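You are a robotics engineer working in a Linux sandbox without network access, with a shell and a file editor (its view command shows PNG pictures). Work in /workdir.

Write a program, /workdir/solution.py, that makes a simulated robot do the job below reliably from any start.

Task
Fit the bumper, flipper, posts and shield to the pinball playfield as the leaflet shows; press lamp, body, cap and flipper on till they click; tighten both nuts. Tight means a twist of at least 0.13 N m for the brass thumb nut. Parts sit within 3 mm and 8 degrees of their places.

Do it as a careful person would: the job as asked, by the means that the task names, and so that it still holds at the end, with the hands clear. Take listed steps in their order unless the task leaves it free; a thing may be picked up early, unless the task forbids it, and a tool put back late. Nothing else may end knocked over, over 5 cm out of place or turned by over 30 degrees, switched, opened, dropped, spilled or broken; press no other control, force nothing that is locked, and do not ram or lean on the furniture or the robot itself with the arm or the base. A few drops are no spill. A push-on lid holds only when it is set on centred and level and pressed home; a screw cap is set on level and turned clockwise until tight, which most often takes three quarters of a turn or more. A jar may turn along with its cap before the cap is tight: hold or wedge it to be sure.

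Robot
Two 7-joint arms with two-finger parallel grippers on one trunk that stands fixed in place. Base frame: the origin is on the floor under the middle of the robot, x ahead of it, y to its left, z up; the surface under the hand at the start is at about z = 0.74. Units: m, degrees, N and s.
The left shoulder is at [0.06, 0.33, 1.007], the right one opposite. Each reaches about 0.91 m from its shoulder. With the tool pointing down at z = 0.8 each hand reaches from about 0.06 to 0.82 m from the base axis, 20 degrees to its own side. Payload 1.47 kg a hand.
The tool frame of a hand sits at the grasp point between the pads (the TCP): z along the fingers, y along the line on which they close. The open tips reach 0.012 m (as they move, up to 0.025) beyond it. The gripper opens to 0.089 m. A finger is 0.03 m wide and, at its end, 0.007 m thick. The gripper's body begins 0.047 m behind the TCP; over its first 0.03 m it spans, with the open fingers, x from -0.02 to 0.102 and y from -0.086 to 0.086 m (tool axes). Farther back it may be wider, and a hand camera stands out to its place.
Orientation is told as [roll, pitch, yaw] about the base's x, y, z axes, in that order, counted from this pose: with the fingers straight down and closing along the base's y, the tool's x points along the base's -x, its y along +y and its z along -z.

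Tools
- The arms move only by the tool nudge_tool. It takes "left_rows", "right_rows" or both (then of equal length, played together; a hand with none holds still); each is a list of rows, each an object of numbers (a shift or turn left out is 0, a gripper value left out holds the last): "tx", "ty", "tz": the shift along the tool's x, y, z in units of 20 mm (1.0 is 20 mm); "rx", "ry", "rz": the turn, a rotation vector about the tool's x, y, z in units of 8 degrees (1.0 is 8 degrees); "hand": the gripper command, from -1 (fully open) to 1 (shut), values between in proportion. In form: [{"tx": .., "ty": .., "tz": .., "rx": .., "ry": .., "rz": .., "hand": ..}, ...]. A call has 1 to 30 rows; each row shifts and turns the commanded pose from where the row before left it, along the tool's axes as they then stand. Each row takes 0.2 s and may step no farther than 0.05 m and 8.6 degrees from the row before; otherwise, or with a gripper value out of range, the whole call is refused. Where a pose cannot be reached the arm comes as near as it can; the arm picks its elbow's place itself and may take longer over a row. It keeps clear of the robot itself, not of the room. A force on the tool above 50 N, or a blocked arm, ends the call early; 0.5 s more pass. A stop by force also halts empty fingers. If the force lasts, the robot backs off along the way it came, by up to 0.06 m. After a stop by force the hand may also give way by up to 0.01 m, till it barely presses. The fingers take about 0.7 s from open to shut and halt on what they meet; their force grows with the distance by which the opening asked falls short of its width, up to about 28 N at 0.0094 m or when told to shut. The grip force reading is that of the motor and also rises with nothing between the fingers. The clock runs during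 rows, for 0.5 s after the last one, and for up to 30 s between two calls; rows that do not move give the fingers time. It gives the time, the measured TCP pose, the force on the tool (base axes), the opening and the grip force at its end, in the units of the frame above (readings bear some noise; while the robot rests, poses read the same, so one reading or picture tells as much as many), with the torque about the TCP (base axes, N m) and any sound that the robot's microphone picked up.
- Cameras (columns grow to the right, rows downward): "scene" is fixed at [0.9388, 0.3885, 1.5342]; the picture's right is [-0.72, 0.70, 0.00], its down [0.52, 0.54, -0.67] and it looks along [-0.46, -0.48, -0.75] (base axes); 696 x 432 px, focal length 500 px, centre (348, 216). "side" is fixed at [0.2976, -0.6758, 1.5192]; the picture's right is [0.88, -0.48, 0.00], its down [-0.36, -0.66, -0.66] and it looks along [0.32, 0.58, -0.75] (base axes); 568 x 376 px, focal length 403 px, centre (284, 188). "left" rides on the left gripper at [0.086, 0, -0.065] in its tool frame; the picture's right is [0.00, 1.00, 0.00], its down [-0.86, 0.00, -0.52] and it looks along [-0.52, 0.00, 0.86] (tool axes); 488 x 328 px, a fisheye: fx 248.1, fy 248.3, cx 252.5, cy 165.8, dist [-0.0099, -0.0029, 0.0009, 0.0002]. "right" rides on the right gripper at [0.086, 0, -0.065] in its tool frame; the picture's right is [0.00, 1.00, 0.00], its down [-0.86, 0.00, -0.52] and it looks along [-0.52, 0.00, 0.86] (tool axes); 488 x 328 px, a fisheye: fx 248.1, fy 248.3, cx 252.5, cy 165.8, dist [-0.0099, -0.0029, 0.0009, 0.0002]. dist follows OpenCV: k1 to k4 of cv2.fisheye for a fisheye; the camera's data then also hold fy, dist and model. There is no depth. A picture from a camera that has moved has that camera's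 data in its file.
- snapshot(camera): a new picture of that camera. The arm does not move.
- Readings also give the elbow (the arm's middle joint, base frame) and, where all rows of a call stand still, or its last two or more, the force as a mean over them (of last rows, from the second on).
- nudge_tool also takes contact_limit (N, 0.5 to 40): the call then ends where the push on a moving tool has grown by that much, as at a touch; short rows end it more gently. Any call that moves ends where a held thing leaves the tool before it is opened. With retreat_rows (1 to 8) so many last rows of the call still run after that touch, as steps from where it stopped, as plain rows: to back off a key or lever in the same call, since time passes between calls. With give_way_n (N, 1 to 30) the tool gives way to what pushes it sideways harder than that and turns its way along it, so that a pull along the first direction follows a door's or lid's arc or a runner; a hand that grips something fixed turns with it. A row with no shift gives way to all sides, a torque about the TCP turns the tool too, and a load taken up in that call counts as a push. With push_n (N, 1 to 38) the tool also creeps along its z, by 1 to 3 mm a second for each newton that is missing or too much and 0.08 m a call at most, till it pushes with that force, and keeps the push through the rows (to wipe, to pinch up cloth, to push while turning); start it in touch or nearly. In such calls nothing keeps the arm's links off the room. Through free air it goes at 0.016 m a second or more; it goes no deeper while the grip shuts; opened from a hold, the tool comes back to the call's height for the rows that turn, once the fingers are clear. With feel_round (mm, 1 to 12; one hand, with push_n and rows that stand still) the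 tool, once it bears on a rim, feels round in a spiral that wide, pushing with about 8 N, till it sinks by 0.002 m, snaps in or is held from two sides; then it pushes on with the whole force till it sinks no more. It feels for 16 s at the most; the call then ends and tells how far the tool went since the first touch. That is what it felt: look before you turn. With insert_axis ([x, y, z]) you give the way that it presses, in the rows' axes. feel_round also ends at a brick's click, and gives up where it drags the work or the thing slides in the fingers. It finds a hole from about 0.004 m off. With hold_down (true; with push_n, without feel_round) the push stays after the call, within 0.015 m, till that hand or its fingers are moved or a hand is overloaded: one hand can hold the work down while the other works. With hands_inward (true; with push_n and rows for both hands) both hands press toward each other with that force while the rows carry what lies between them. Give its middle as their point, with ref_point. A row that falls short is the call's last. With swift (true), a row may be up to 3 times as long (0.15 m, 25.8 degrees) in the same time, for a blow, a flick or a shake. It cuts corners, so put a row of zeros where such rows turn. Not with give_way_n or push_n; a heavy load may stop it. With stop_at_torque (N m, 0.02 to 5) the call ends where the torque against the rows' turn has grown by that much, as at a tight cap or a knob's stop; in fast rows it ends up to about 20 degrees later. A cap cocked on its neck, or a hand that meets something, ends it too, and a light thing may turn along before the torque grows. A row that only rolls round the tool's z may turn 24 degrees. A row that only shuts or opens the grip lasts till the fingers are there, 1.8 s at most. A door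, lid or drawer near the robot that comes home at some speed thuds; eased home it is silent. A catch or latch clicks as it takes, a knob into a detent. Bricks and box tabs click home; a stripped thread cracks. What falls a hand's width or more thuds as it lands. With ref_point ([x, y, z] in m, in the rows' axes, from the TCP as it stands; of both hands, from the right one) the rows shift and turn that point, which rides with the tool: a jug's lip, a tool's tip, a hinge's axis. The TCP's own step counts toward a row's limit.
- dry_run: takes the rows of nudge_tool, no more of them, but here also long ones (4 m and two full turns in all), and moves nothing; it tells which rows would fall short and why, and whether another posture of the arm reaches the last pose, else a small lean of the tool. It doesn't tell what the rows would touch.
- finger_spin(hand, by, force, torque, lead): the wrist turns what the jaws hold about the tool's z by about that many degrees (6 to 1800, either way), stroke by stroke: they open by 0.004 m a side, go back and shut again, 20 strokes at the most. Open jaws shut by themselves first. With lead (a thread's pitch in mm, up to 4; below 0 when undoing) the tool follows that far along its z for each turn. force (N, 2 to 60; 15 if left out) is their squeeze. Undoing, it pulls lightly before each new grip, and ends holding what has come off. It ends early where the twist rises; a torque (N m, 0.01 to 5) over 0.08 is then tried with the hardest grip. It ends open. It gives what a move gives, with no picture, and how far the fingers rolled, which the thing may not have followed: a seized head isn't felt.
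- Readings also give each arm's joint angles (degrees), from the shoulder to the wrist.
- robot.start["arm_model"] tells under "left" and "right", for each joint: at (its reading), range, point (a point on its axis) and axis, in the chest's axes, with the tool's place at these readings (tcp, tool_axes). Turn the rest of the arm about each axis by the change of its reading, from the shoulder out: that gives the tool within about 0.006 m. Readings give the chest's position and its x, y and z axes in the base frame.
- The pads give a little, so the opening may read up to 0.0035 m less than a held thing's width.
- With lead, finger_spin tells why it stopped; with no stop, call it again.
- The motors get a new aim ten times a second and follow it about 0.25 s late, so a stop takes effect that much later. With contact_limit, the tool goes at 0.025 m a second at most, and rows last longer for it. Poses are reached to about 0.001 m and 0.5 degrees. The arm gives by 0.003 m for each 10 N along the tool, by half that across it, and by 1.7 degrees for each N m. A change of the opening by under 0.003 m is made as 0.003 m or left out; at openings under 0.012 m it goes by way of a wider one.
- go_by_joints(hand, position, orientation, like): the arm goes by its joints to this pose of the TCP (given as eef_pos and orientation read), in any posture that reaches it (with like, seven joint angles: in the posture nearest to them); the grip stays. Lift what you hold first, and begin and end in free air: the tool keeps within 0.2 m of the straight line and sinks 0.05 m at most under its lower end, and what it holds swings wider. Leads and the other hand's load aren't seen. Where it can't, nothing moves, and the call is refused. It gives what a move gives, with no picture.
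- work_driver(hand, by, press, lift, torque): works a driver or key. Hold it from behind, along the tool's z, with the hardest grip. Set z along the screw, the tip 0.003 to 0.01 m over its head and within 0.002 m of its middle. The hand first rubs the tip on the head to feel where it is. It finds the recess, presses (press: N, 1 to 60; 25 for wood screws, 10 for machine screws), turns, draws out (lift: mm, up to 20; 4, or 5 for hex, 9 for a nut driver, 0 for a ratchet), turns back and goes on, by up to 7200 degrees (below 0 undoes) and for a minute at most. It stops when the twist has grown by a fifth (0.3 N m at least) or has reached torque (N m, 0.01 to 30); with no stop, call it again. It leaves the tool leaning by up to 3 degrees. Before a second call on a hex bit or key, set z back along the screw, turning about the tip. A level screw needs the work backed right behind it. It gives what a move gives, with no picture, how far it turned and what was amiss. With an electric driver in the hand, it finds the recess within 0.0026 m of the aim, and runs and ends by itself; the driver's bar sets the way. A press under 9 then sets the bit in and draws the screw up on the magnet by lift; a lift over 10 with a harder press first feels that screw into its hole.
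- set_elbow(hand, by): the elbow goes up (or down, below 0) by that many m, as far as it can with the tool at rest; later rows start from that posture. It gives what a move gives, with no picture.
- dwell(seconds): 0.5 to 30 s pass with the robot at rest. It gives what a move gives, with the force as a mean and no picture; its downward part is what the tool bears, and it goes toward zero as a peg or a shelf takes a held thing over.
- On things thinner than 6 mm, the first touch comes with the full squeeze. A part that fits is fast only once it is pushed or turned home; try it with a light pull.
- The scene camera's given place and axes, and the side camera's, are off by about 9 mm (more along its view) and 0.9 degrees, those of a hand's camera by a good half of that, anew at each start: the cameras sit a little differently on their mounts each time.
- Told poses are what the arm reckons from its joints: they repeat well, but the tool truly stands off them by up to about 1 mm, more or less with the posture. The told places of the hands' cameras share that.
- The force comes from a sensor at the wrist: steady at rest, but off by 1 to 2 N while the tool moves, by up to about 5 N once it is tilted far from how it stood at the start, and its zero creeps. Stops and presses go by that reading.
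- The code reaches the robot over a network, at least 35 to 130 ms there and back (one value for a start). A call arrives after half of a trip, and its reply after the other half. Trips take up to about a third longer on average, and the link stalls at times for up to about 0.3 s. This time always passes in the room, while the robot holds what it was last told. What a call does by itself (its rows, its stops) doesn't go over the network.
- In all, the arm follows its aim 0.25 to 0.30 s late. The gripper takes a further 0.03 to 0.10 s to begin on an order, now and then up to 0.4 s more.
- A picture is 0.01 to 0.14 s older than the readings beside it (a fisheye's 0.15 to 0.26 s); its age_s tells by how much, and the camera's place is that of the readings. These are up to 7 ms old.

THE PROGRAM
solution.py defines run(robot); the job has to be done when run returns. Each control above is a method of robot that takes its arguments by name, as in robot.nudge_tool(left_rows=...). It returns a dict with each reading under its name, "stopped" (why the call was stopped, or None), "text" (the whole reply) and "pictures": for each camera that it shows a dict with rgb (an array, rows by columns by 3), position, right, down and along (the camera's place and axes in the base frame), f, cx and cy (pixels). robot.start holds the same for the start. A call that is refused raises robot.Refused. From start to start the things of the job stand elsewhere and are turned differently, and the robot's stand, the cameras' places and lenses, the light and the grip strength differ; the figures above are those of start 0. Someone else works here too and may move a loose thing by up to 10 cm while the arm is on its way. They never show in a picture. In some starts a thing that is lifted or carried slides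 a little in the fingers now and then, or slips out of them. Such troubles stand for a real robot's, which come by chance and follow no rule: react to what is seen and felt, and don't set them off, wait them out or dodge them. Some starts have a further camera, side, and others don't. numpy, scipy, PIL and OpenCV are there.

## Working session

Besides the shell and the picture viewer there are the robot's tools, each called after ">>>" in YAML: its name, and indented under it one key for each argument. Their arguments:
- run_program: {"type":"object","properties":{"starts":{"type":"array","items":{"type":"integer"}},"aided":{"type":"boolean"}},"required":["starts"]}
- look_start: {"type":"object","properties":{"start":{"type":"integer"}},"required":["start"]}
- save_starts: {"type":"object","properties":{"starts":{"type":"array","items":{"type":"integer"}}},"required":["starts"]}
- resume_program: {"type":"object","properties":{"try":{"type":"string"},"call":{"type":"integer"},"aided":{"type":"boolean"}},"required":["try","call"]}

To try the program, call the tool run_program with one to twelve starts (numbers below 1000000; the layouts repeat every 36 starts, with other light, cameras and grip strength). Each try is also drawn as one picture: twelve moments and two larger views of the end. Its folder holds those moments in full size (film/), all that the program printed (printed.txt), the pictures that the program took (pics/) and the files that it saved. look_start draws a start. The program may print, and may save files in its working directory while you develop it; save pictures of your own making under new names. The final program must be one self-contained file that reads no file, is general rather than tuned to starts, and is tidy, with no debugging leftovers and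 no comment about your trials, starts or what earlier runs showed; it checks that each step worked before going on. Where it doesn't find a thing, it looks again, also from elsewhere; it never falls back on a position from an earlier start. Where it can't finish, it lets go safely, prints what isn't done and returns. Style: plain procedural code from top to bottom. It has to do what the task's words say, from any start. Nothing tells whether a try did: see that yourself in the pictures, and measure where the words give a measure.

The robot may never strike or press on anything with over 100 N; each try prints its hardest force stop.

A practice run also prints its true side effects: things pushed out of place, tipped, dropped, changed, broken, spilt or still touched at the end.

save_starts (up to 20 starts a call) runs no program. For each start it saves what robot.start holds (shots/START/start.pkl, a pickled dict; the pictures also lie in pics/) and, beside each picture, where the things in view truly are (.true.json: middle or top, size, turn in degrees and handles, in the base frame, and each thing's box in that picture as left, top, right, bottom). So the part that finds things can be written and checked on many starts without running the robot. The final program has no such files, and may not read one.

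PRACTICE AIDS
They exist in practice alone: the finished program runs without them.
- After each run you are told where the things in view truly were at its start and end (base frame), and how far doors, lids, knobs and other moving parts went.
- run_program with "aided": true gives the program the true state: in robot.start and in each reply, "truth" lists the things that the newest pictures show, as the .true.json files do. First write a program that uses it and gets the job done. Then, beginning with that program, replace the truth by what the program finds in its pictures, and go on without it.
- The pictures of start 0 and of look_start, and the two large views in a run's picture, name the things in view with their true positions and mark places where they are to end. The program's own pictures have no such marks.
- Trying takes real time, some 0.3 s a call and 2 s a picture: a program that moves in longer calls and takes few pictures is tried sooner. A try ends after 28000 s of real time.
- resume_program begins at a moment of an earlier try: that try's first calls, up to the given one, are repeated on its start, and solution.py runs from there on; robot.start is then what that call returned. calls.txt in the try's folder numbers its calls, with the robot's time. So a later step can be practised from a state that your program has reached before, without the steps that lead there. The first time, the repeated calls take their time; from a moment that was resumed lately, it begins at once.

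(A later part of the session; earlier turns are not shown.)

```bash
cd /workdir && cat src/c_board.py src/d_calib.py src/e_shapes.py
```

```text
# ---------------------------------------------------------------- the playfield

BOARD_TOP = 0.034
BOARD_HALF = np.array([0.135, 0.085])
PRINT_SCALE = np.array([0.9926, 0.9885]) * MM
BUMPER_MM = (-72, 20)
DOTS_MM = ((0, 58), (6, 28), (12, -2))
STUDS_MM = ((58, 58), (102, 18), (108, 62))
SHAFT_MM, FLIPPER_TIP_MM = (88, -34), (37.8, -63)
WORK_LOW, WORK_HIGH = np.array([0.15, -0.7]), np.array([1.1, 1.1])
PATCH_HALF = 0.6


def draw_print(step):
    """The playfield's print with a margin of table round it, as a coarse template."""
    fine = 0.001
    half = np.round((BOARD_HALF + 0.012) / step) * step
    x, y = np.moveaxis(plane_grid(-half + fine / 2, half, fine)[..., :2] / PRINT_SCALE, -1, 0)
    light = np.degrees(np.arctan2(y - BUMPER_MM[1], x - BUMPER_MM[0])) % 22.5 < 11.25
    image = np.where(light[..., None], (70, 135, 175), (60, 95, 140)).astype(np.float32)
    discs = [(BUMPER_MM, 48, (215, 210, 195)), (BUMPER_MM, 45, (205, 105, 75)),
             (BUMPER_MM, 39, (215, 210, 195)), (BUMPER_MM, 37, (60, 75, 100))]
    discs += [(dot, 10.5, (220, 195, 85)) for dot in DOTS_MM]
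    discs += [(stud, 10, (190, 170, 120)) for stud in STUDS_MM]
    discs.append((np.mean(STUDS_MM, 0), 17, (190, 170, 120)))
    for inset, colour in ((0.8, (215, 210, 195)), (-0.8, (50, 65, 95))):
        for share in np.linspace(0, 1, 20):
            centre = np.add(np.multiply(SHAFT_MM, 1 - share), np.multiply(FLIPPER_TIP_MM, share))
            discs.append((centre, 15 - 5.7 * share + inset, colour))
    discs.append((SHAFT_MM, 8, (190, 190, 190)))
    for centre, radius, colour in discs:
        image[np.hypot(x - centre[0], y - centre[1]) < radius] = colour
    image[(abs(x + 75) < 48) & (abs(y + 60) < 6)] = (125, 150, 170)
    image[(abs(x) > 135) | (abs(y) > 85)] = (165, 130, 90)
    return cv2.resize(image, None, fx=fine / step, fy=fine / step, interpolation=cv2.INTER_AREA)


def pattern(image, shown, width):
    """Local contrast of an image, freed from glare and brightness."""
    weight = shown.astype(np.float32)

    def smooth(values, sigma):
        total = cv2.GaussianBlur(values * weight[..., None], (0, 0), sigma).reshape(values.shape)
        return total / (cv2.GaussianBlur(weight, (0, 0), sigma)[..., None] + 1e-3)

    detail = smooth(image, 0.8) - smooth(image, width)
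    energy = smooth((detail ** 2).mean(-1, keepdims=True), 1.5 * width)
    return (detail / np.sqrt(energy + 30) * weight[..., None]).astype(np.float32)


def match_print(view, near=None):
    """Searches a view for the playfield, anywhere or close to a pose; gives (pose, score)."""
    step = 0.004 if near is None else 0.002
    template = draw_print(step)
    template = pattern(template, np.ones(template.shape[:2], bool), 0.012 / step)
    z = TABLE_Z + BOARD_TOP
    if near is None:
        grid = plane_grid((0.25, -0.5), (1.0, 0.7), step, z)
        yaws = np.arange(0, 360, 6)
    else:
        grid = plane_grid(near[:2, 3] - 0.2, near[:2, 3] + 0.2, step, z)
        yaws = heading(near[:, 0]) + np.arange(-8, 8.1, 2)
    image = pattern(*flatten(view, grid, 0.6), 0.012 / step)
    size = int(0.33 / step) | 1
    best = (None, -1.0)
    for yaw in yaws:
        spin = turn("z", yaw)[:2, :2]
        offset = (size - 1) / 2 - spin @ (np.array(template.shape[1::-1]) - 1) / 2
        turned = cv2.warpAffine(template, np.c_[spin, offset], (size, size))
        scores = cv2.matchTemplate(image, turned, cv2.TM_CCORR) / (turned ** 2).sum()
        row, column = np.unravel_index(scores.argmax(), scores.shape)
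        if scores[row, column] > best[1]:
            best = (upright(*grid[row + size // 2, column + size // 2], yaw), scores[row, column])
    return best


def print_edges():
    """Points on the print's edges with their normals, colour steps and kinds."""
    groups = [(arc(BUMPER_MM, 36.85, 60), (1, 0.8, 0.6), "bold"),
              (arc(BUMPER_MM, 48, 72), (-1, -0.8, -0.5), "bold")]
    groups += [(arc(dot, 10.4, 20), (-1, -0.7, 0), "bold") for dot in DOTS_MM]
    for stud, (start, end) in zip(STUDS_MM, ((25, 295), (155, 415), (-80, 165))):
        groups.append((arc(stud, 10, 14, start, end), (-1, -0.7, 0), "bold"))
    groups.append((rounded_outline((SHAFT_MM, FLIPPER_TIP_MM), (14.9, 9.3), 3.5), (1, 1, 0.8), "line"))
    covers = [(dot, 15) for dot in DOTS_MM + STUDS_MM] + [((90, 45), 26)]
    covers += [(centre, 18) for centre in np.linspace(SHAFT_MM, FLIPPER_TIP_MM, 4)]
    for ray in range(32):
        along = turn("z", 11.25 * ray)[:2, :2]
        points = BUMPER_MM + np.arange(53, 230, 5)[:, None] * along[:, 0]
        keep = (abs(points) < (130, 80)).all(1) & ~((points[:, 0] < -20) & (abs(points[:, 1] + 60) < 12))
        for centre, radius in covers:
            keep &= np.linalg.norm(points - centre, axis=1) > radius
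        groups.append(((points[keep], np.tile(along[:, 1] * (-1) ** ray, (keep.sum(), 1))), (0.2, 1, 1), "ray"))
    corners = np.array([(135, 85), (-135, 85), (-135, -85), (135, -85)])
    groups.append((rounded_outline(corners, (0.1,) * 4, 9), (1, 0, -1), "rim"))
    counts = [len(points) for (points, _), _, _ in groups]
    return SimpleNamespace(
        points=lifted(np.vstack([points for (points, _), _, _ in groups]) * PRINT_SCALE),
        normals=lifted(np.vstack([normals for (_, normals), _, _ in groups])),
        steps=np.repeat(unit([step for _, step, _ in groups]), counts, 0),
        kinds=np.repeat([kind for _, _, kind in groups], counts))


PRINT = print_edges()


def find_print_edges(view, board, reach):
    """Looks for each edge of the print within reach pixels of where the pose puts it."""
    pixels = project(view, apply(board, PRINT.points))
    along = unit(project(view, apply(board, PRINT.points + 1e-4 * np.cross(UP, PRINT.normals))) - pixels)
    across = along[:, ::-1] * (-1, 1)
    offsets = np.arange(-reach - 3, reach + 3.01, 0.25)
    line = pixels[:, None] + offsets[:, None] * across[:, None]
    colours = sample(view.rgb, line[:, :, None] + np.arange(-1.5, 2)[:, None] * along[:, None, None]).mean(2)
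    profile = np.einsum("nsc,nc->ns", colours, PRINT.steps)
    response = 4 * gaussian_filter1d(profile, 3, order=1)
    thin = PRINT.kinds == "line"
    response[thin] = -16 * gaussian_filter1d(profile[thin] - profile[thin].mean(1, keepdims=True), 4, order=2)
    response = response[:, 12:-12]
    peak = response[:, 1:-1].argmax(1) + 1
    before, top, after = (response[np.arange(len(peak)), peak + i] for i in (-1, 0, 1))
    shown = sample(view.clear, line).min(1) > 0.9
    found = shown & (top >= before) & (top >= after) & (top > 1.0)
    offset = offsets[12:][peak] + 0.125 * (before - after) / np.minimum(before - 2 * top + after, -1e-6)
    return pixels + offset[:, None] * across, across, found, shown


def track_print(view, board, reaches=(5, 3, 2), slack=(4, 4, 2, 0.3, 0.3, 1.5)):
    """Refines the playfield's pose in one view; slack tells how far off it may be."""
    x = np.zeros(6)
    for reach in reaches:
        pixels, across, found, shown = find_print_edges(view, board @ twist(x), reach)
        used = PRINT.kinds != ("ray" if reach > 5 else "rim")
        found &= used
        points, pixels, across = PRINT.points[found], pixels[found], across[found]

        def misses(x):
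            return ((project(view, apply(board @ twist(x), points)) - pixels) * across).sum(1)

        def costs(x):
            return np.r_[soften(misses(x) * 6 / reach), x / slack]

        if found.sum() < 40:
            return SimpleNamespace(pose=board, count=0, share=0.0)
        x = least_squares(costs, x, method="lm", max_nfev=70).x
    good = abs(misses(x)) < 0.5
    return SimpleNamespace(pose=board @ twist(x), points=points[good], pixels=pixels[good], across=across[good],
                           count=good.sum(), share=good.sum() / (shown & used).sum())


def soften(misses):
    """Residuals whose squares grow only slowly for outliers."""
    return np.sign(misses) * np.sqrt(np.log1p(misses ** 2))


# ---------------------------------------------------------------- calibrating the hand cameras

def locate_print(view, near):
    """The playfield's pose in a view whose camera may be a centimetre or two off."""
    rough, _ = match_print(view, near)
    return track_print(view, rough, (10, 7, 4, 2.5, 2), (15, 15, 15, 2, 2, 4))


def fit_mount(views, tracks):
    """The camera's true place on its hand and the playfield's pose, from several views of the print."""
    first = tracks[0].pose
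    guess = upright(*first[:2, 3], TABLE_Z + BOARD_TOP, heading(first[:, 0]))
    sway = np.array([0.25, 0.25, 0.25, 0.04, 0.04, 0.04])

    def costs(x):
        board = guess @ twist(x[6:12])
        terms = [x[:12] / (10, 10, 15, 1, 1, 1, 50, 50, 0.3, 0.15, 0.15, 10), x[12:] / np.tile(sway, len(views))]
        for i, (view, track) in enumerate(zip(views, tracks)):
            to_camera = inverse(view.told @ twist(x[:6])) @ board @ twist(x[12 + 6 * i:18 + 6 * i])
            misses = ((to_pixels(view, apply(to_camera, track.points)) - track.pixels) * track.across).sum(1)
            terms.append(misses / 0.6)
        return np.concatenate(terms)

    x = least_squares(costs, np.zeros(12 + 6 * len(views)), method="lm", max_nfev=600).x
    return twist(x[:6]), guess @ twist(x[6:12])


# ---------------------------------------------------------------- the shapes of the parts

HOLES_MM = np.array(STUDS_MM) - np.mean(STUDS_MM, 0)


def loft(outline, *profile):
    """A surface swept round an outline, as facets and the edges between them.

    The profile lists (offset, height) in millimetres with the outside to its right;
    an offset of None is the outline's middle, and a word names the paint from there on.
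    """
    points, normals = outline
    hoops, paints, paint = [], [], None
    for item in profile:
        if isinstance(item, str):
            paint = item
            continue
        hoop = lifted(0 * points + points.mean(0) if item[0] is None else points + item[0] * normals, item[1])
        count = int(np.linalg.norm(hoop - hoops[-1], axis=1).max() / 3) + 1 if hoops else 0
        hoops += list(np.linspace(hoops[-1], hoop, count + 1)[1:]) if hoops else [hoop]
        paints += [paint] * count
    corners = np.array(hoops) * MM
    round_steps = np.roll(corners, -1, 1) - corners
    middles = corners + round_steps / 2
    widths, lengths = (round_steps[1:] + round_steps[:-1]) / 2, np.diff(middles, axis=0)
    facing = unit(np.cross(widths, lengths)).reshape(-1, 3)
    paints = np.repeat(paints, len(points))
    index = np.arange(len(facing)).reshape(-1, len(points))
    pairs = np.r_[np.c_[index[:-1].ravel(), index[1:].ravel()], np.c_[np.roll(index, 1, 1).ravel(), index.ravel()]]
    first, second = pairs.T
    return SimpleNamespace(
        centres=((middles[1:] + middles[:-1]) / 2).reshape(-1, 3), normals=facing, paints=paints,
        widths=widths.reshape(-1, 3), lengths=lengths.reshape(-1, 3),
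        points=np.r_[middles[1:-1], (corners[1:] + corners[:-1]) / 2].reshape(-1, 3),
        tangents=np.r_[round_steps[1:-1], np.diff(corners, axis=0)].reshape(-1, 3), sides=facing[pairs],
        sharp=((facing[first] * facing[second]).sum(1) < 0.72) | (paints[first] != paints[second]))


def lathe(count, *profile, at=(0, 0)):
    return loft(arc(at, 0, count), *profile)


def joined(*shapes):
    return SimpleNamespace(**{key: np.concatenate([vars(shape)[key] for shape in shapes]) for key in vars(shapes[0])})


def ring_shape():
    pieces = [lathe(48, "steel", (17, 38.6), (17, 37.1), (28, 41.2), (28, 44.2), (17, 40.1), (17, 38.6))]
    for side in (-1, 1):
        ear = rounded_outline(side * np.array([(36.8, 3.7), (28, 3.7), (28, -3.7), (36.8, -3.7)]), (0.1,) * 4, 3)
        pieces.append(loft(ear, "steel", (None, 41.5), (0, 41.5), (0, 44), (None, 44)))
        pieces.append(lathe(10, "steel", (0, 0), (1.3, 0.4), (2.2, 2), (2.2, 41.5), at=(side * 33, 0)))
    return joined(*pieces)


def shield_shape():
    plate = loft(rounded_outline(HOLES_MM, (10, 10, 10), 2.5), "orange", (None, 0), (0, 0), (0, 3), (None, 3))
    holes = [lathe(14, "orange", (3.5, 3), (3, 3), "dark", (3, 0), "orange", (3.5, 0), at=hole) for hole in HOLES_MM]
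    tips = arc((0, 0), 1, 10)[0] * np.tile((12.7, 5), 5)[:, None]
    star = np.linspace(tips, np.roll(tips, -1, 0), 3, endpoint=False, axis=1).reshape(-1, 2)
    return joined(plate, *holes, loft((star, unit(star)), "orange", (0.5, 3.1), (0, 3.1), "white", (None, 3.1)))


SHAPES = {
    "spring": lathe(32, "steel", (9.1, 4), (9.1, 1.3), (9.35, 0.75), (9.9, 0.5), (10.45, 0.75), (10.7, 1.3),
                    (10.7, 7.7), (10.45, 8.25), (9.9, 8.5), (9.35, 8.25), (9.1, 7.7), (9.1, 4)),
    "skirt": lathe(48, "yellow", (8.7, 7), (13, 7), (25, 0), (27, 0), (27, 1), (13, 10), (13, 17), (8.7, 17), (8.7, 7),
                   (9, 7)),
    "ring": ring_shape(),
    "lamp": lathe(20, "brass", (0, 0), (3, 0), (3.7, 0.3), (4, 1), (4, 9.2), "amber", (6.4, 11.7), (6.4, 21),
                  (5.5, 23.5), (3.2, 25.3), (0, 26)),
    "body": lathe(48, "white", (8.5, 8), (8.5, 0), (13, 0), (13, 10), (24.1, 15.8), (24.1, 31), (21.6, 31),
                  (21.6, 16), (7.1, 12.8), (7.1, 8)),
    "cap": lathe(48, "red", (0, 12), (18, 12), (18, 0), (21, 0), (21, 5.5), (27.8, 5.5), (27.8, 14.6), (23, 18.4),
                 (15, 20.1), "white", (8.9, 20.1), "blue", (0, 20.1)),
    "flipper": loft(rounded_outline(((0, 0), (58, 0)), (10.5, 5), 2.5), "white", (None, 0), (0, 0), (0, 3.2),
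                    "red", (1.4, 4.2), (2, 6), (2, 12.4), (1.4, 14.2), (0, 15.2),
                    "white", (0, 19.8), (-0.6, 21.4), (-2, 22), (None, 22)),
    "post": lathe(24, "green", (3, 0), (7.6, 0), (7, 11.5), "steel", (8.1, 12.2), (8.6, 13.6), (8.1, 15), (6.7, 15.7),
                  "green", (6.5, 24), (3, 24), "dark", (3, 20)),
    "shield": shield_shape(),
    "nut": lathe(32, "dark", (2.3, 3), (2.3, 0), "brass", (6, 0), (6, 4), (10, 4), (10, 13), (2.3, 13), "dark", (2.3, 10)),
}


def seen_edges(shape, eye):
    """Which edges of a shape show as outline or crease from a point in the shape's frame."""
    rays = unit(eye - shape.points)
    front = np.einsum("esk,ek->es", shape.sides, rays) > 0
    chosen = np.flatnonzero((front[:, 0] != front[:, 1]) | (shape.sharp & front.any(1)))
    return chosen[~hidden(shape, shape.points[chosen], eye)]


def hidden(shape, points, eye):
    """Which points the shape covers as seen from the eye."""
    facets = ((eye - shape.centres) * shape.normals).sum(1) > 0
    centres, normals = shape.centres[facets], shape.normals[facets]
    rays = unit(eye - points)
    depth = ((centres * normals).sum(1) - points @ normals.T) / np.maximum(rays @ normals.T, 1e-6)
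    hit = depth > 1.5 * MM
    for side in (shape.widths[facets], shape.lengths[facets]):
        hit &= abs(points @ side.T + depth * (rays @ side.T) - (centres * side).sum(1)) < 0.52 * (side ** 2).sum(1)
    return hit.any(1)


def outline_in(view, shape, pose):
    """The edges of a placed shape in a view: points in the shape's frame, pixels, directions and weights."""
    chosen = seen_edges(shape, apply(inverse(pose), view.pose[:3, 3]))
    points = shape.points[chosen]
    pixels = project(view, apply(pose, points))
    runs = project(view, apply(pose, points + shape.tangents[chosen])) - pixels
    return points, pixels, unit(runs), np.linalg.norm(runs, axis=1)


# ---------------------------------------------------------------- fitting shapes to pictures

def grain(view):
    """For each pixel the doubled angle of its edge, as a vector that fades where there is only noise."""
    if view.grain is None:
        smooth = cv2.GaussianBlur(view.rgb, (0, 0), 0.7)
        dx, dy = (cv2.Scharr(smooth, -1, i, 1 - i, scale=1 / 32) for i in (1, 0))
        xx, xy, yy = (dx * dx).sum(-1), (dx * dy).sum(-1), (dy * dy).sum(-1)
        floor = 15 + 4 * np.median((xx + yy)[view.clear > 0])
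        view.grain = np.dstack([yy - xx, -2 * xy]) * (view.clear / (xx + yy + floor))[..., None]
    return view.grain


def edge_scores(view, shape, pose, offsets=np.zeros((1, 3))):
    """How well the picture's edges follow the shape's, for each of some shifts of it; 1 is best."""
    points, _, along, weights = outline_in(view, shape, pose)
    doubled = np.c_[along[:, 0] ** 2 - along[:, 1] ** 2, 2 * along.prod(1)] * (weights / weights.sum())[:, None]
    return np.einsum("nek,ek->n", sample(grain(view), project(view, apply(pose, points) + offsets[:, None])), doubled)


def search_shape(views, shape, poses, span, step):
    """The best level shift of each of some poses, as (score, pose) with the best first."""
    offsets = plane_grid((-span, -span), (span + step / 2,) * 2, step).reshape(-1, 3)
    offsets = offsets[np.linalg.norm(offsets, axis=1) <= span + step / 2]
    found = []
    for pose in poses:
        scores = np.mean([edge_scores(view, shape, pose, offsets) for view in views], 0)
        found.append((scores.max(), frame(offsets[scores.argmax()]) @ pose))
    return sorted(found, key=lambda item: -item[0])


def find_shape_edges(view, shape, pose, reach):
    """The picture's edges next to those of the placed shape."""
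    points, pixels, along, weights = outline_in(view, shape, pose)
    across = along[:, ::-1] * (-1, 1)
    offsets = np.arange(-reach - 2, reach + 2.01, 0.25)
    line = pixels[:, None] + offsets[:, None] * across[:, None]
    colours = sample(view.rgb, line[:, :, None] + np.arange(-1, 2)[:, None] * along[:, None, None]).mean(2)
    response = np.linalg.norm(4 * gaussian_filter1d(colours, 2.4, axis=1, order=1), axis=2)[:, 8:-8]
    offsets = offsets[9:-9]
    before, top, after = response[:, :-2], response[:, 1:-1], response[:, 2:]
    appeal = (top >= before) * (top >= after) * top / (top + 15) / (1 + (offsets / reach) ** 2 * 3)
    best = np.arange(len(points)), appeal.argmax(1)
    offset = offsets[best[1]] + 0.125 * (before - after)[best] / np.minimum((before - 2 * top + after)[best], -1e-6)
    trust = (appeal[best] > 0) * top[best] ** 2 / (top[best] ** 2 + 100) * (sample(view.clear, line).min(1) > 0.9)
    found = pixels + offset[:, None] * across
    beside = abs(found @ along.T - (pixels * along).sum(1)) < weights / 2 + 0.2
    nearer = abs(found @ across.T - (pixels * across).sum(1)) < abs(offset)[:, None] - 0.3
    trust *= ~(beside & nearer & (abs(along @ along.T) > 0.9)).any(1)
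    return points, found, across, np.sqrt(trust * np.minimum(weights, 4) / 4)


def fit_shape(views, shape, pose, slack, about, guess=None):
    """Refines a pose; slack tells how far it may be off along and round the axes of the frame about."""
    local = inverse(about) @ pose
    x = np.zeros(6) if guess is None else untwist(inverse(about) @ guess @ inverse(local)).round(3)
    for reach in (3, 2, 1.5):
        edges = [find_shape_edges(view, shape, about @ twist(x) @ local, reach) for view in views]

        def costs(x):
            moved = about @ twist(x) @ local
            terms = [x / slack]
            for view, (points, pixels, across, weights) in zip(views, edges):
                misses = ((project(view, apply(moved, points)) - pixels) * across).sum(1)
                terms.append(weights * soften(misses * 3 / reach))
            return np.concatenate(terms)

        x = least_squares(costs, x, method="lm", max_nfev=70).x
    pose = about @ twist(x) @ local
    return np.mean([edge_scores(view, shape, pose)[0] for view in views]), pose
```

```bash
cd /workdir && cat src/f_find.py src/g_room.py
```

```text
# ---------------------------------------------------------------- colours

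# Ranges of hue, saturation and brightness; a paint may have two.
PAINTS = {
    "wood": [(24, 40, 0.17, 0.56, 70, 300)],
    "yellow": [(41, 66, 0.15, 2, 60, 300)],
    "amber": [(23, 37, 0.56, 2, 110, 300)],
    "orange": [(14, 30, 0.56, 2, 90, 300), (14, 25.5, 0.15, 2, 140, 300)],
    "brass": [(30, 64, 0.56, 2, 30, 300), (39, 64, 0.15, 2, 60, 300)],
    "red": [(-20, 13, 0.25, 2, 40, 300)],
    "green": [(95, 175, 0.2, 2, 20, 300)],
    "blue": [(200, 245, 0.15, 2, 40, 300)],
    "white": [(-99, 400, -1, 0.2, 70, 300)],
    "dark": [(-99, 400, -1, 2, -20, 110)],
}


def paint_map(view, paint):
    """How well each pixel matches a paint, from 0 to 1; steel is what is paler than the wood round it."""
    if paint not in view.paints:
        hue, saturation, brightness = cv2.split(cv2.cvtColor(cv2.GaussianBlur(view.rgb, (0, 0), 0.8), cv2.COLOR_RGB2HSV))
        if paint == "steel":
            match = within(saturation / wood_level(view, saturation), -1, 0.68, 0.25)
            match = cv2.morphologyEx(match, cv2.MORPH_TOPHAT, np.ones((45, 45)))
        else:
            hue = (hue + 60) % 360 - 60
            match = np.max([within(hue, *limits[:2], 3) * within(saturation, *limits[2:4], 0.08)
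                            * within(brightness, *limits[4:], 20) for limits in PAINTS[paint]], 0)
        view.paints[paint] = np.uint8(255 * match)
    return view.paints[paint] / np.float32(255)


def within(values, low, high, softness):
    return np.clip(np.minimum(values - low, high - values) / softness + 0.5, 0, 1)


def wood_level(view, values):
    """What an image's values are on the bare table round each pixel."""
    wood = paint_map(view, "wood") + 1e-4

    def spread(image):
        small = cv2.resize(image, None, fx=0.125, fy=0.125, interpolation=cv2.INTER_AREA)
        return cv2.resize(cv2.GaussianBlur(small, (0, 0), 4), image.shape[::-1]) + 0.02 * image.mean()

    return spread(values * wood) / spread(wood) + 1e-3


def against_wood(view):
    """The logarithm of each pixel's colour over that of the bare table round it."""
    return np.dstack([np.log(channel / wood_level(view, channel)) for channel in cv2.split(view.rgb + 8)])


def paint_share(view, shape, pose):
    """The share of a placed shape's visible surface that shows its own paint."""
    eye = apply(inverse(pose), view.pose[:3, 3])
    areas = (np.cross(shape.widths, shape.lengths) * unit(eye - shape.centres)).sum(1)
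    facets = np.flatnonzero(areas > 0)[::3]
    facets = facets[~hidden(shape, shape.centres[facets], eye)]
    pixels = project(view, apply(pose, shape.centres[facets]))
    matches = sum(sample(paint_map(view, paint), pixels) * (shape.paints[facets] == paint) for paint in set(shape.paints))
    return np.average(matches, weights=areas[facets])


# ---------------------------------------------------------------- the table as a map

MAP_STEP = 0.003


def block(pose, half, radius=0.0):
    """An obstacle: a box round the pose, widened in its x and y by a radius."""
    return SimpleNamespace(pose=pose, half=np.array(half, float), radius=radius)


def to_cells(points):
    return (np.asarray(points)[..., :2] - WORK_LOW) / MAP_STEP


def shadow(view, points, z):
    """The map cells at a height that lie behind the hull of some points in a view."""
    eye = view.pose[:3, 3]
    cast = eye + (points - eye) * ((eye[2] - z) / np.maximum(eye[2] - points[:, 2:], 0.01))
    return cv2.convexHull(np.int32(to_cells(cast).round()))


def mosaic(job, views, images, height=0.0, parts=()):
    """The views' images of the table blended onto a level map, and where it is seen well enough.

    What the playfield, the leaflets and the given parts cover is left out.
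    """
    grid = plane_grid(WORK_LOW, WORK_HIGH, MAP_STEP, TABLE_Z + height)
    screens = screens_of(job) + [part_points(part) for part in parts]
    total, weights = 0.0, 1e-9
    for view, image in zip(views, images):
        pixels = project(view, grid)
        rays = view.pose[:3, 3] - grid
        weight = np.float32((sample(view.clear, pixels) > 0.99) * (0.3 * rays[..., 2] / (rays ** 2).sum(-1)) ** 3)
        weight *= sample(job.table, to_cells(grid - rays * height / rays[..., 2:]))
        for points in screens:
            cv2.fillConvexPoly(weight, shadow(view, points, TABLE_Z + height), 0)
        weight = cv2.erode(weight, np.ones((3, 3)))
        total = total + sample(np.atleast_3d(image), pixels) * weight[..., None]
        weights = weights + weight
    seen = weights > 0.005
    return np.squeeze(total * (seen / weights)[..., None]), seen


def peaks(values, spacing, count, least):
    """The places of a map's highest peaks."""
    values, found = values.copy(), []
    while len(found) < count and values.max() > least:
        cell = cv2.minMaxLoc(values)[3]
        found.append(WORK_LOW + np.array(cell) * MAP_STEP)
        cv2.circle(values, cell, int(spacing / MAP_STEP), 0, -1)
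    return found


def find_leaflets(job, views):
    """The poses of the leaflets' lower edges, with x leading away from the robot."""
    paper, _ = mosaic(job, views, (paint_map(view, "white") - paint_map(view, "wood") for view in views))
    half = int(0.26 / MAP_STEP) * MAP_STEP
    cells = plane_grid((-half, -half), (half + MAP_STEP / 2,) * 2, MAP_STEP)
    yaws, scores = np.arange(-40, 41, 2), []
    for yaw in yaws:
        x, y, _ = np.moveaxis(apply(turn("z", -yaw), cells), -1, 0)
        inside, beside = abs(y) < 0.21, abs(abs(y) - 0.225) < 0.015
        strips = ((abs(x - 0.008) < 0.008) & inside, (abs(x + 0.008) < 0.008) & inside, (abs(x - 0.01) < 0.01) & beside)
        kernel = sum(share * strip / strip.sum() for share, strip in zip((0.5, -0.4, -0.1), strips))
        scores.append(cv2.filter2D(paper, -1, kernel, borderType=cv2.BORDER_CONSTANT))
    best_yaw = yaws[np.argmax(scores, 0)]
    return [upright(*place, TABLE_Z, sample(np.float32(best_yaw), to_cells(place)))
            for place in peaks(np.max(scores, 0), 0.4, 3, 0.4)]


def screens_of(job):
    """The corners of the playfield and of the leaflets."""
    wedge = [(x, y, z) for y in (-0.215, 0.215) for x, z in ((-0.004, 0), (0.135, 0.267), (0.195, 0))]
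    board = box_points((*-BOARD_HALF - 0.002, -BOARD_TOP), (*BOARD_HALF + 0.002, 0), 1)
    return [apply(job.board, board)] + [apply(leaflet, wedge) for leaflet in job.leaflets]


def find_table(job, views):
    """The map cells of the table top round the playfield."""
    wood, _ = mosaic(job, views, (paint_map(view, "wood") for view in views))
    wood = cv2.morphologyEx(np.uint8(wood > 0.3), cv2.MORPH_OPEN, np.ones((7, 7)))
    outline = max(cv2.findContours(wood, cv2.RETR_EXTERNAL, cv2.CHAIN_APPROX_SIMPLE)[0], key=cv2.contourArea)
    table = cv2.fillConvexPoly(0 * wood, cv2.convexHull(outline), 1)
    x, y, _ = np.moveaxis(plane_grid(WORK_LOW, WORK_HIGH, MAP_STEP), -1, 0)
    return table * (abs(y - job.board[1, 3]) < PATCH_HALF) * (x < 1.0)


# ---------------------------------------------------------------- finding the parts

def part_kind(count, paint, middle, size, tilts, period, least):
    """How a part is found.

    Its paint shows over a size round its middle, and it rests at one of the tilts;
    it looks the same after a turn by the period (0: round), and a sight scores at least so much.
    """
    return SimpleNamespace(count=count, paint=paint, middle=np.array(middle) * MM, size=size * MM,
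                           tilts=tilts, period=period, least=least)


KINDS = {
    "cap": part_kind(1, "red", (0, 0, 16), 56, (0,), 0, 0.4),
    "skirt": part_kind(1, "yellow", (0, 0, 7), 54, (0,), 0, 0.4),
    "shield": part_kind(1, "orange", (0, 0, 3), 56, (0,), 360, 0.4),
    "body": part_kind(1, "steel", (0, 0, 24), 48, (0,), 0, 0.4),
    "flipper": part_kind(1, "steel", (22, 0, 20), 30, (0,), 360, 0.4),
    "post": part_kind(3, "green", (0, 0, 15), 17, (0,), 0, 0.2),
    "nut": part_kind(2, "brass", (0, 0, 10), 20, (0,), 0, 0.3),
    "lamp": part_kind(1, "amber", (0, 0, 17), 14, (90,), 0, 0.2),
    "ring": part_kind(1, "steel", (0, 0, 42), 56, (57, 36, 0), 180, 0.2),
    "spring": part_kind(1, "steel", (0, 0, 5), 22, (0,), 0, 0.2),
}
REST_HEIGHT = 0.018


def resting(name, place, yaw, tilt, height=0.0):
    """The pose of a part that lies with its middle over a place, on something of that height."""
    pose = turn("z", yaw) @ turn("x", tilt)
    middle = apply(pose, KINDS[name].middle)
    return shift(*place[:2] - middle[:2], TABLE_Z + height - apply(pose, SHAPES[name].points)[:, 2].min()) @ pose


def rest_poses(name, place, tilts, height, step=15):
    kind = KINDS[name]
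    return [resting(name, place, yaw, tilt, height) for tilt in tilts
            for yaw in range(0, 360 if tilt % 180 else max(kind.period, 1), step)]


def best_views(views, point, radius, count, screens=()):
    """The views that show a spot best."""
    rim = point + lifted(arc((0, 0), radius, 12)[0])

    def worth(view):
        ray = view.pose[:3, 3] - point
        shown = sample(view.clear, project(view, rim))
        for points in screens:
            hull = shadow(view, points, point[2])
            shown = shown * [cv2.pointPolygonTest(hull, tuple(cell), False) < 0 for cell in to_cells(rim)]
        return shown.mean() ** 4 * max(ray[2], 0) ** 0.5 / np.linalg.norm(ray) ** 1.5

    ranked = sorted(((worth(view), view) for view in views), key=lambda item: -item[0])
    return [view for value, view in ranked[:count] if value >= 0.4 * ranked[0][0]]


def likeness(views, name, pose):
    """How much the views look like a part at a pose, from its edges and its paint."""
    shape = SHAPES[name]
    weight = 0.3 if name == "ring" else 0.8
    return np.mean([edge_scores(view, shape, pose)[0] * (1 - weight * (1 - paint_share(view, shape, pose)))
                    for view in views])


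def sight(views, name, poses, span, step):
    """The best fit of a resting part near some poses, as (likeness, pose)."""
    slack = (4, 4, 0.1, 2 if name == "ring" else 0.1, 0.1, 10 if KINDS[name].period or poses[0][2, 2] < 0.9 else 0.1)
    fits = []
    for _, pose in search_shape(views[:2], SHAPES[name], poses, span, step)[:4]:
        _, pose = fit_shape(views, SHAPES[name], pose, slack, upright(*pose[:3, 3], heading(pose[:, 0])))
        fits.append((likeness(views, name, pose), pose))
    return max(fits, key=lambda item: item[0])


def part_points(part):
    return apply(part.pose, SHAPES[part.name].points)


def find_kind(job, views, name, tilts, height):
    """Sights of a kind of part anywhere on the table, with the best first."""
    kind = KINDS[name]
    thin = name == "ring"
    level = apply(resting(name, np.zeros(2), 0, tilts[0], height), kind.middle)[2]
    screens = screens_of(job)
    paint, _ = mosaic(job, views, (paint_map(view, kind.paint) for view in views), level - TABLE_Z, job.parts)
    paint = cv2.morphologyEx(paint, cv2.MORPH_TOPHAT, np.ones((7 if thin else int(kind.size / MAP_STEP) + 3,) * 2))
    width = 0.35 * kind.size / MAP_STEP
    blobs = cv2.GaussianBlur(paint, (0, 0), width) - 0.8 * cv2.GaussianBlur(paint, (0, 0), 2.2 * width)
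    found = []
    for place in peaks(blobs, max(0.6 * kind.size, 0.025), kind.count + 7, max(0.005, 0.15 * blobs.max())):
        near = best_views(views, np.r_[place, level], 0.5 * kind.size, 3, screens)
        span = 0.036 if thin else 0.002 + 0.35 * kind.size
        found.append(sight(near, name, rest_poses(name, place, tilts, height), span, min(0.002, span / 9)))
        if sum(score > 0.5 for score, _ in found) >= kind.count + 2 * (kind.count > 1):
            break
    return sorted(found, key=lambda item: -item[0])


def middle_of(part):
    return apply(part.pose, KINDS[part.name].middle)


def overlapping(part, others):
    """Whether a part would share its place with one of the others."""
    points = part_points(part)[::5]
    return any((KDTree(part_points(other)).query(points)[0] < 0.004).mean() > 0.25 for other in others)


def find_parts(job, views, name):
    """Adds what the views show of the missing parts of a kind to the known ones; gives the doubtful places."""
    kind = KINDS[name]
    doubtful = []
    for score, pose in find_kind(job, views, name, kind.tilts, REST_HEIGHT * (name == "shield")):
        part = SimpleNamespace(name=name, pose=pose)
        if missing(job, name) and not overlapping(part, job.parts):
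            (job.parts if score > kind.least else doubtful).append(part)
            note("   found" if score > kind.least else "   doubt", name, round(score, 2), middle_of(part), round(tilt_of(pose))) #dev
    return [middle_of(part) for part in doubtful]


def missing(job, name):
    return KINDS[name].count - sum(part.name == name for part in job.parts)


def find_clutter(job, views):
    """Points over whatever else lies on the table."""
    ratios, _ = mosaic(job, views, map(against_wood, views), 0.015, job.parts)
    odd = np.uint8(abs(ratios.mean(-1)) + 1.5 * np.ptp(ratios, axis=-1) > 0.27)
    odd = cv2.morphologyEx(cv2.morphologyEx(odd, cv2.MORPH_CLOSE, np.ones((3, 3))), cv2.MORPH_OPEN, np.ones((4, 4)))
    points = plane_grid(WORK_LOW, WORK_HIGH, MAP_STEP, TABLE_Z + 0.02)[odd > 0]
    for shield in (part for part in job.parts if part.name == "shield"):
        rest = shield.pose[:3, 3] + plane_grid((-0.014, -0.014), (0.015, 0.015), 2 * MM, -0.008).reshape(-1, 3)
        points = np.vstack([points[np.linalg.norm(points - shield.pose[:3, 3], axis=1) > 0.055], rest])
    return points


# ---------------------------------------------------------------- what stands in the way

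MARGINS_MM = (1, 2, 4, 7, 12, 20)
PINS = joined(
    lathe(24, "white", (8, 0), (8, 21), "brass", (6.3, 21), (6.3, 33), (4.45, 33), (4.45, 25), at=BUMPER_MM),
    lathe(12, "steel", (3.2, 1), (3.2, 17), (0, 17), at=SHAFT_MM),
    *(lathe(10, "steel", (2, 0), (2, top), (0, top), at=stud) for stud, top in zip(STUDS_MM, (30, 36, 36))))


def disc(radius):
    return cv2.getStructuringElement(cv2.MORPH_ELLIPSE, (2 * radius + 1,) * 2)


def make_relief(job, without=None):
    """Height maps of all that stands on the table, widened by each of the margins."""
    clouds = [part_points(part) for part in job.parts if part is not without]
    clouds += [apply(job.board, plane_grid(-BOARD_HALF, BOARD_HALF + MM, 2 * MM)), apply(job.board, PINS.points)]
    slope = plane_grid((-0.008, -0.22), (0.2, 0.221), 3 * MM)
    slope[..., 2] = np.interp(slope[..., 0], (-0.008, 0.128), (0.002, 0.27))
    clouds += [apply(leaflet, slope) for leaflet in job.leaflets]
    points = np.vstack([cloud.reshape(-1, 3) for cloud in clouds] + [job.clutter])
    size = np.int32(np.round((WORK_HIGH - WORK_LOW) / MM))
    heights = np.full(size[::-1], TABLE_Z, np.float32)
    cells = np.clip(np.int32(np.round((points[:, :2] - WORK_LOW) / MM)), 0, size - 1)
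    np.maximum.at(heights, (cells[:, 1], cells[:, 0]), points[:, 2])
    x, y = (WORK_LOW[i] + MM * np.arange(size[i]) for i in (0, 1))
    heights[np.ix_(abs(y - job.board[1, 3]) > PATCH_HALF + 0.06, x > 0.4)] = 1.04
    relief = [cv2.morphologyEx(heights, cv2.MORPH_CLOSE, np.ones((5, 5)))]
    for step in np.diff((0,) + MARGINS_MM):
        relief.append(cv2.dilate(relief[-1], disc(step)))
    return relief[1:]


def margin(relief, points):
    """For each of some point sets the sideways room, in millimetres, by which it clears the relief."""
    points = np.float32(points)
    cells = np.clip(np.int32((points[..., :2] - WORK_LOW) / MM + 0.5), 0, np.array(relief[0].shape[::-1]) - 1)
    sets, near = np.nonzero(points[..., 2] < relief[-1][cells[..., 1], cells[..., 0]] + MM)
    room = np.full(len(points), MARGINS_MM[-1])
    for heights, narrower in reversed(list(zip(relief, (0,) + MARGINS_MM))):
        room[sets[points[sets, near, 2] < heights[cells[sets, near, 1], cells[sets, near, 0]] + MM]] = narrower
    return room


@functools.cache
def hand_points(*openings):
    """Points on the fingers at some openings and, with room to spare, on the hand and its wrist."""
    points = [box_points(*box, step) for opening in openings
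              for box, step in zip(hand_boxes(opening), 2 * (0.004, 0.007, 0.01, 0.015))]
    points += [box_points(low - 0.005, high + 0.005, 0.016) for low, high in hand_boxes(0)[8:]]
    return np.vstack(points + [box_points((-0.05, -0.06, -0.3), (0.05, 0.06, -0.19), 0.025)])


def forearm_points(arm, joints):
    """Points on the forearm for a stack of joint angles."""
    places = forward(arm, joints)[1]
    spine = np.linspace(places[:, 3], places[:, 4], 9, axis=1)
    return (spine[:, :, None] + 0.06 * unit(box_points((-1, -1, -1), (1, 1, 0), 1.1))).reshape(len(joints), -1, 3)


# ---------------------------------------------------------------- travelling

CARRY_Z = 0.925
HIGH_Z = 1.09


def park_pose(arm):
    return tool_pose((0.27, 0.56 * arm.side, HIGH_Z), 45 * arm.side)


def is_parked(arm):
    return np.linalg.norm(arm.aim[:3, 3] - park_pose(arm)[:3, 3]) < 0.02


def drawn_in(arm, joints):
    """The same bearing and roll, with the hand high and near the shoulder."""
    posture = solve_joints(arm, tool_pose((*arm.shoulder[:2] + (0.36, 0), HIGH_Z), 0)[None])[0][0]
    posture[0] = -arm.side * heading(forward(arm, joints[None])[1][0, 4] - arm.shoulder)
    posture[6] = joints[6]
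    return posture


def route_is_clear(arm, relief, points, route):
    """Whether joint moves through these postures keep at least as clear as their ends are."""
    joints = np.vstack([np.linspace(a, b, int(abs(b - a)[:6].max() / 1.5 + abs(b - a)[6] / 10) + 2)
                        for a, b in zip(route, route[1:])])
    room = margin(relief, np.hstack([apply(forward(arm, joints)[0], points), forearm_points(arm, joints)]) - 0.012 * UP)
    return room.min() >= min(room[0], room[-1]) and (room[3:-3] > 0).all()


def travel(job, arm, pose, relief):
    """Takes the hand through free air to a pose, once the other hand is out of the way."""
    other = job.arms[HANDS[arm.name == "left"]]
    if not is_parked(other) and not np.allclose(pose, park_pose(arm)):
        travel(job, other, park_pose(other), relief)
    (goal,), (reached,) = solve_joints(arm, pose[None])
    if not reached:
        return False
    now = reading(job, arm, "joint angles")
    points = hand_points(round(gap_now(job, arm), 3))
    if arm.held is not None:
        points = np.vstack([points, apply(arm.held.in_hand, SHAPES[arm.held.name].points[::5])])
    first, second = drawn_in(arm, now), drawn_in(arm, goal)
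    clear = (stops for stops in ([], [second], [first]) if route_is_clear(arm, relief, points, [now, *stops, goal]))
    for stops in itertools.chain(clear, [[first, second]]):
        if all(swing(job, arm, forward(arm, stop[None])[0][0], stop) for stop in stops) and swing(job, arm, pose, goal):
            return True
    return False


def raised(poses):
    """Tool poses lifted straight up to where hand and load pass over the work."""
    poses = poses.copy()
    poses[..., 2, 3] = np.maximum(poses[..., 2, 3] + 0.05, CARRY_Z)
    return poses
```

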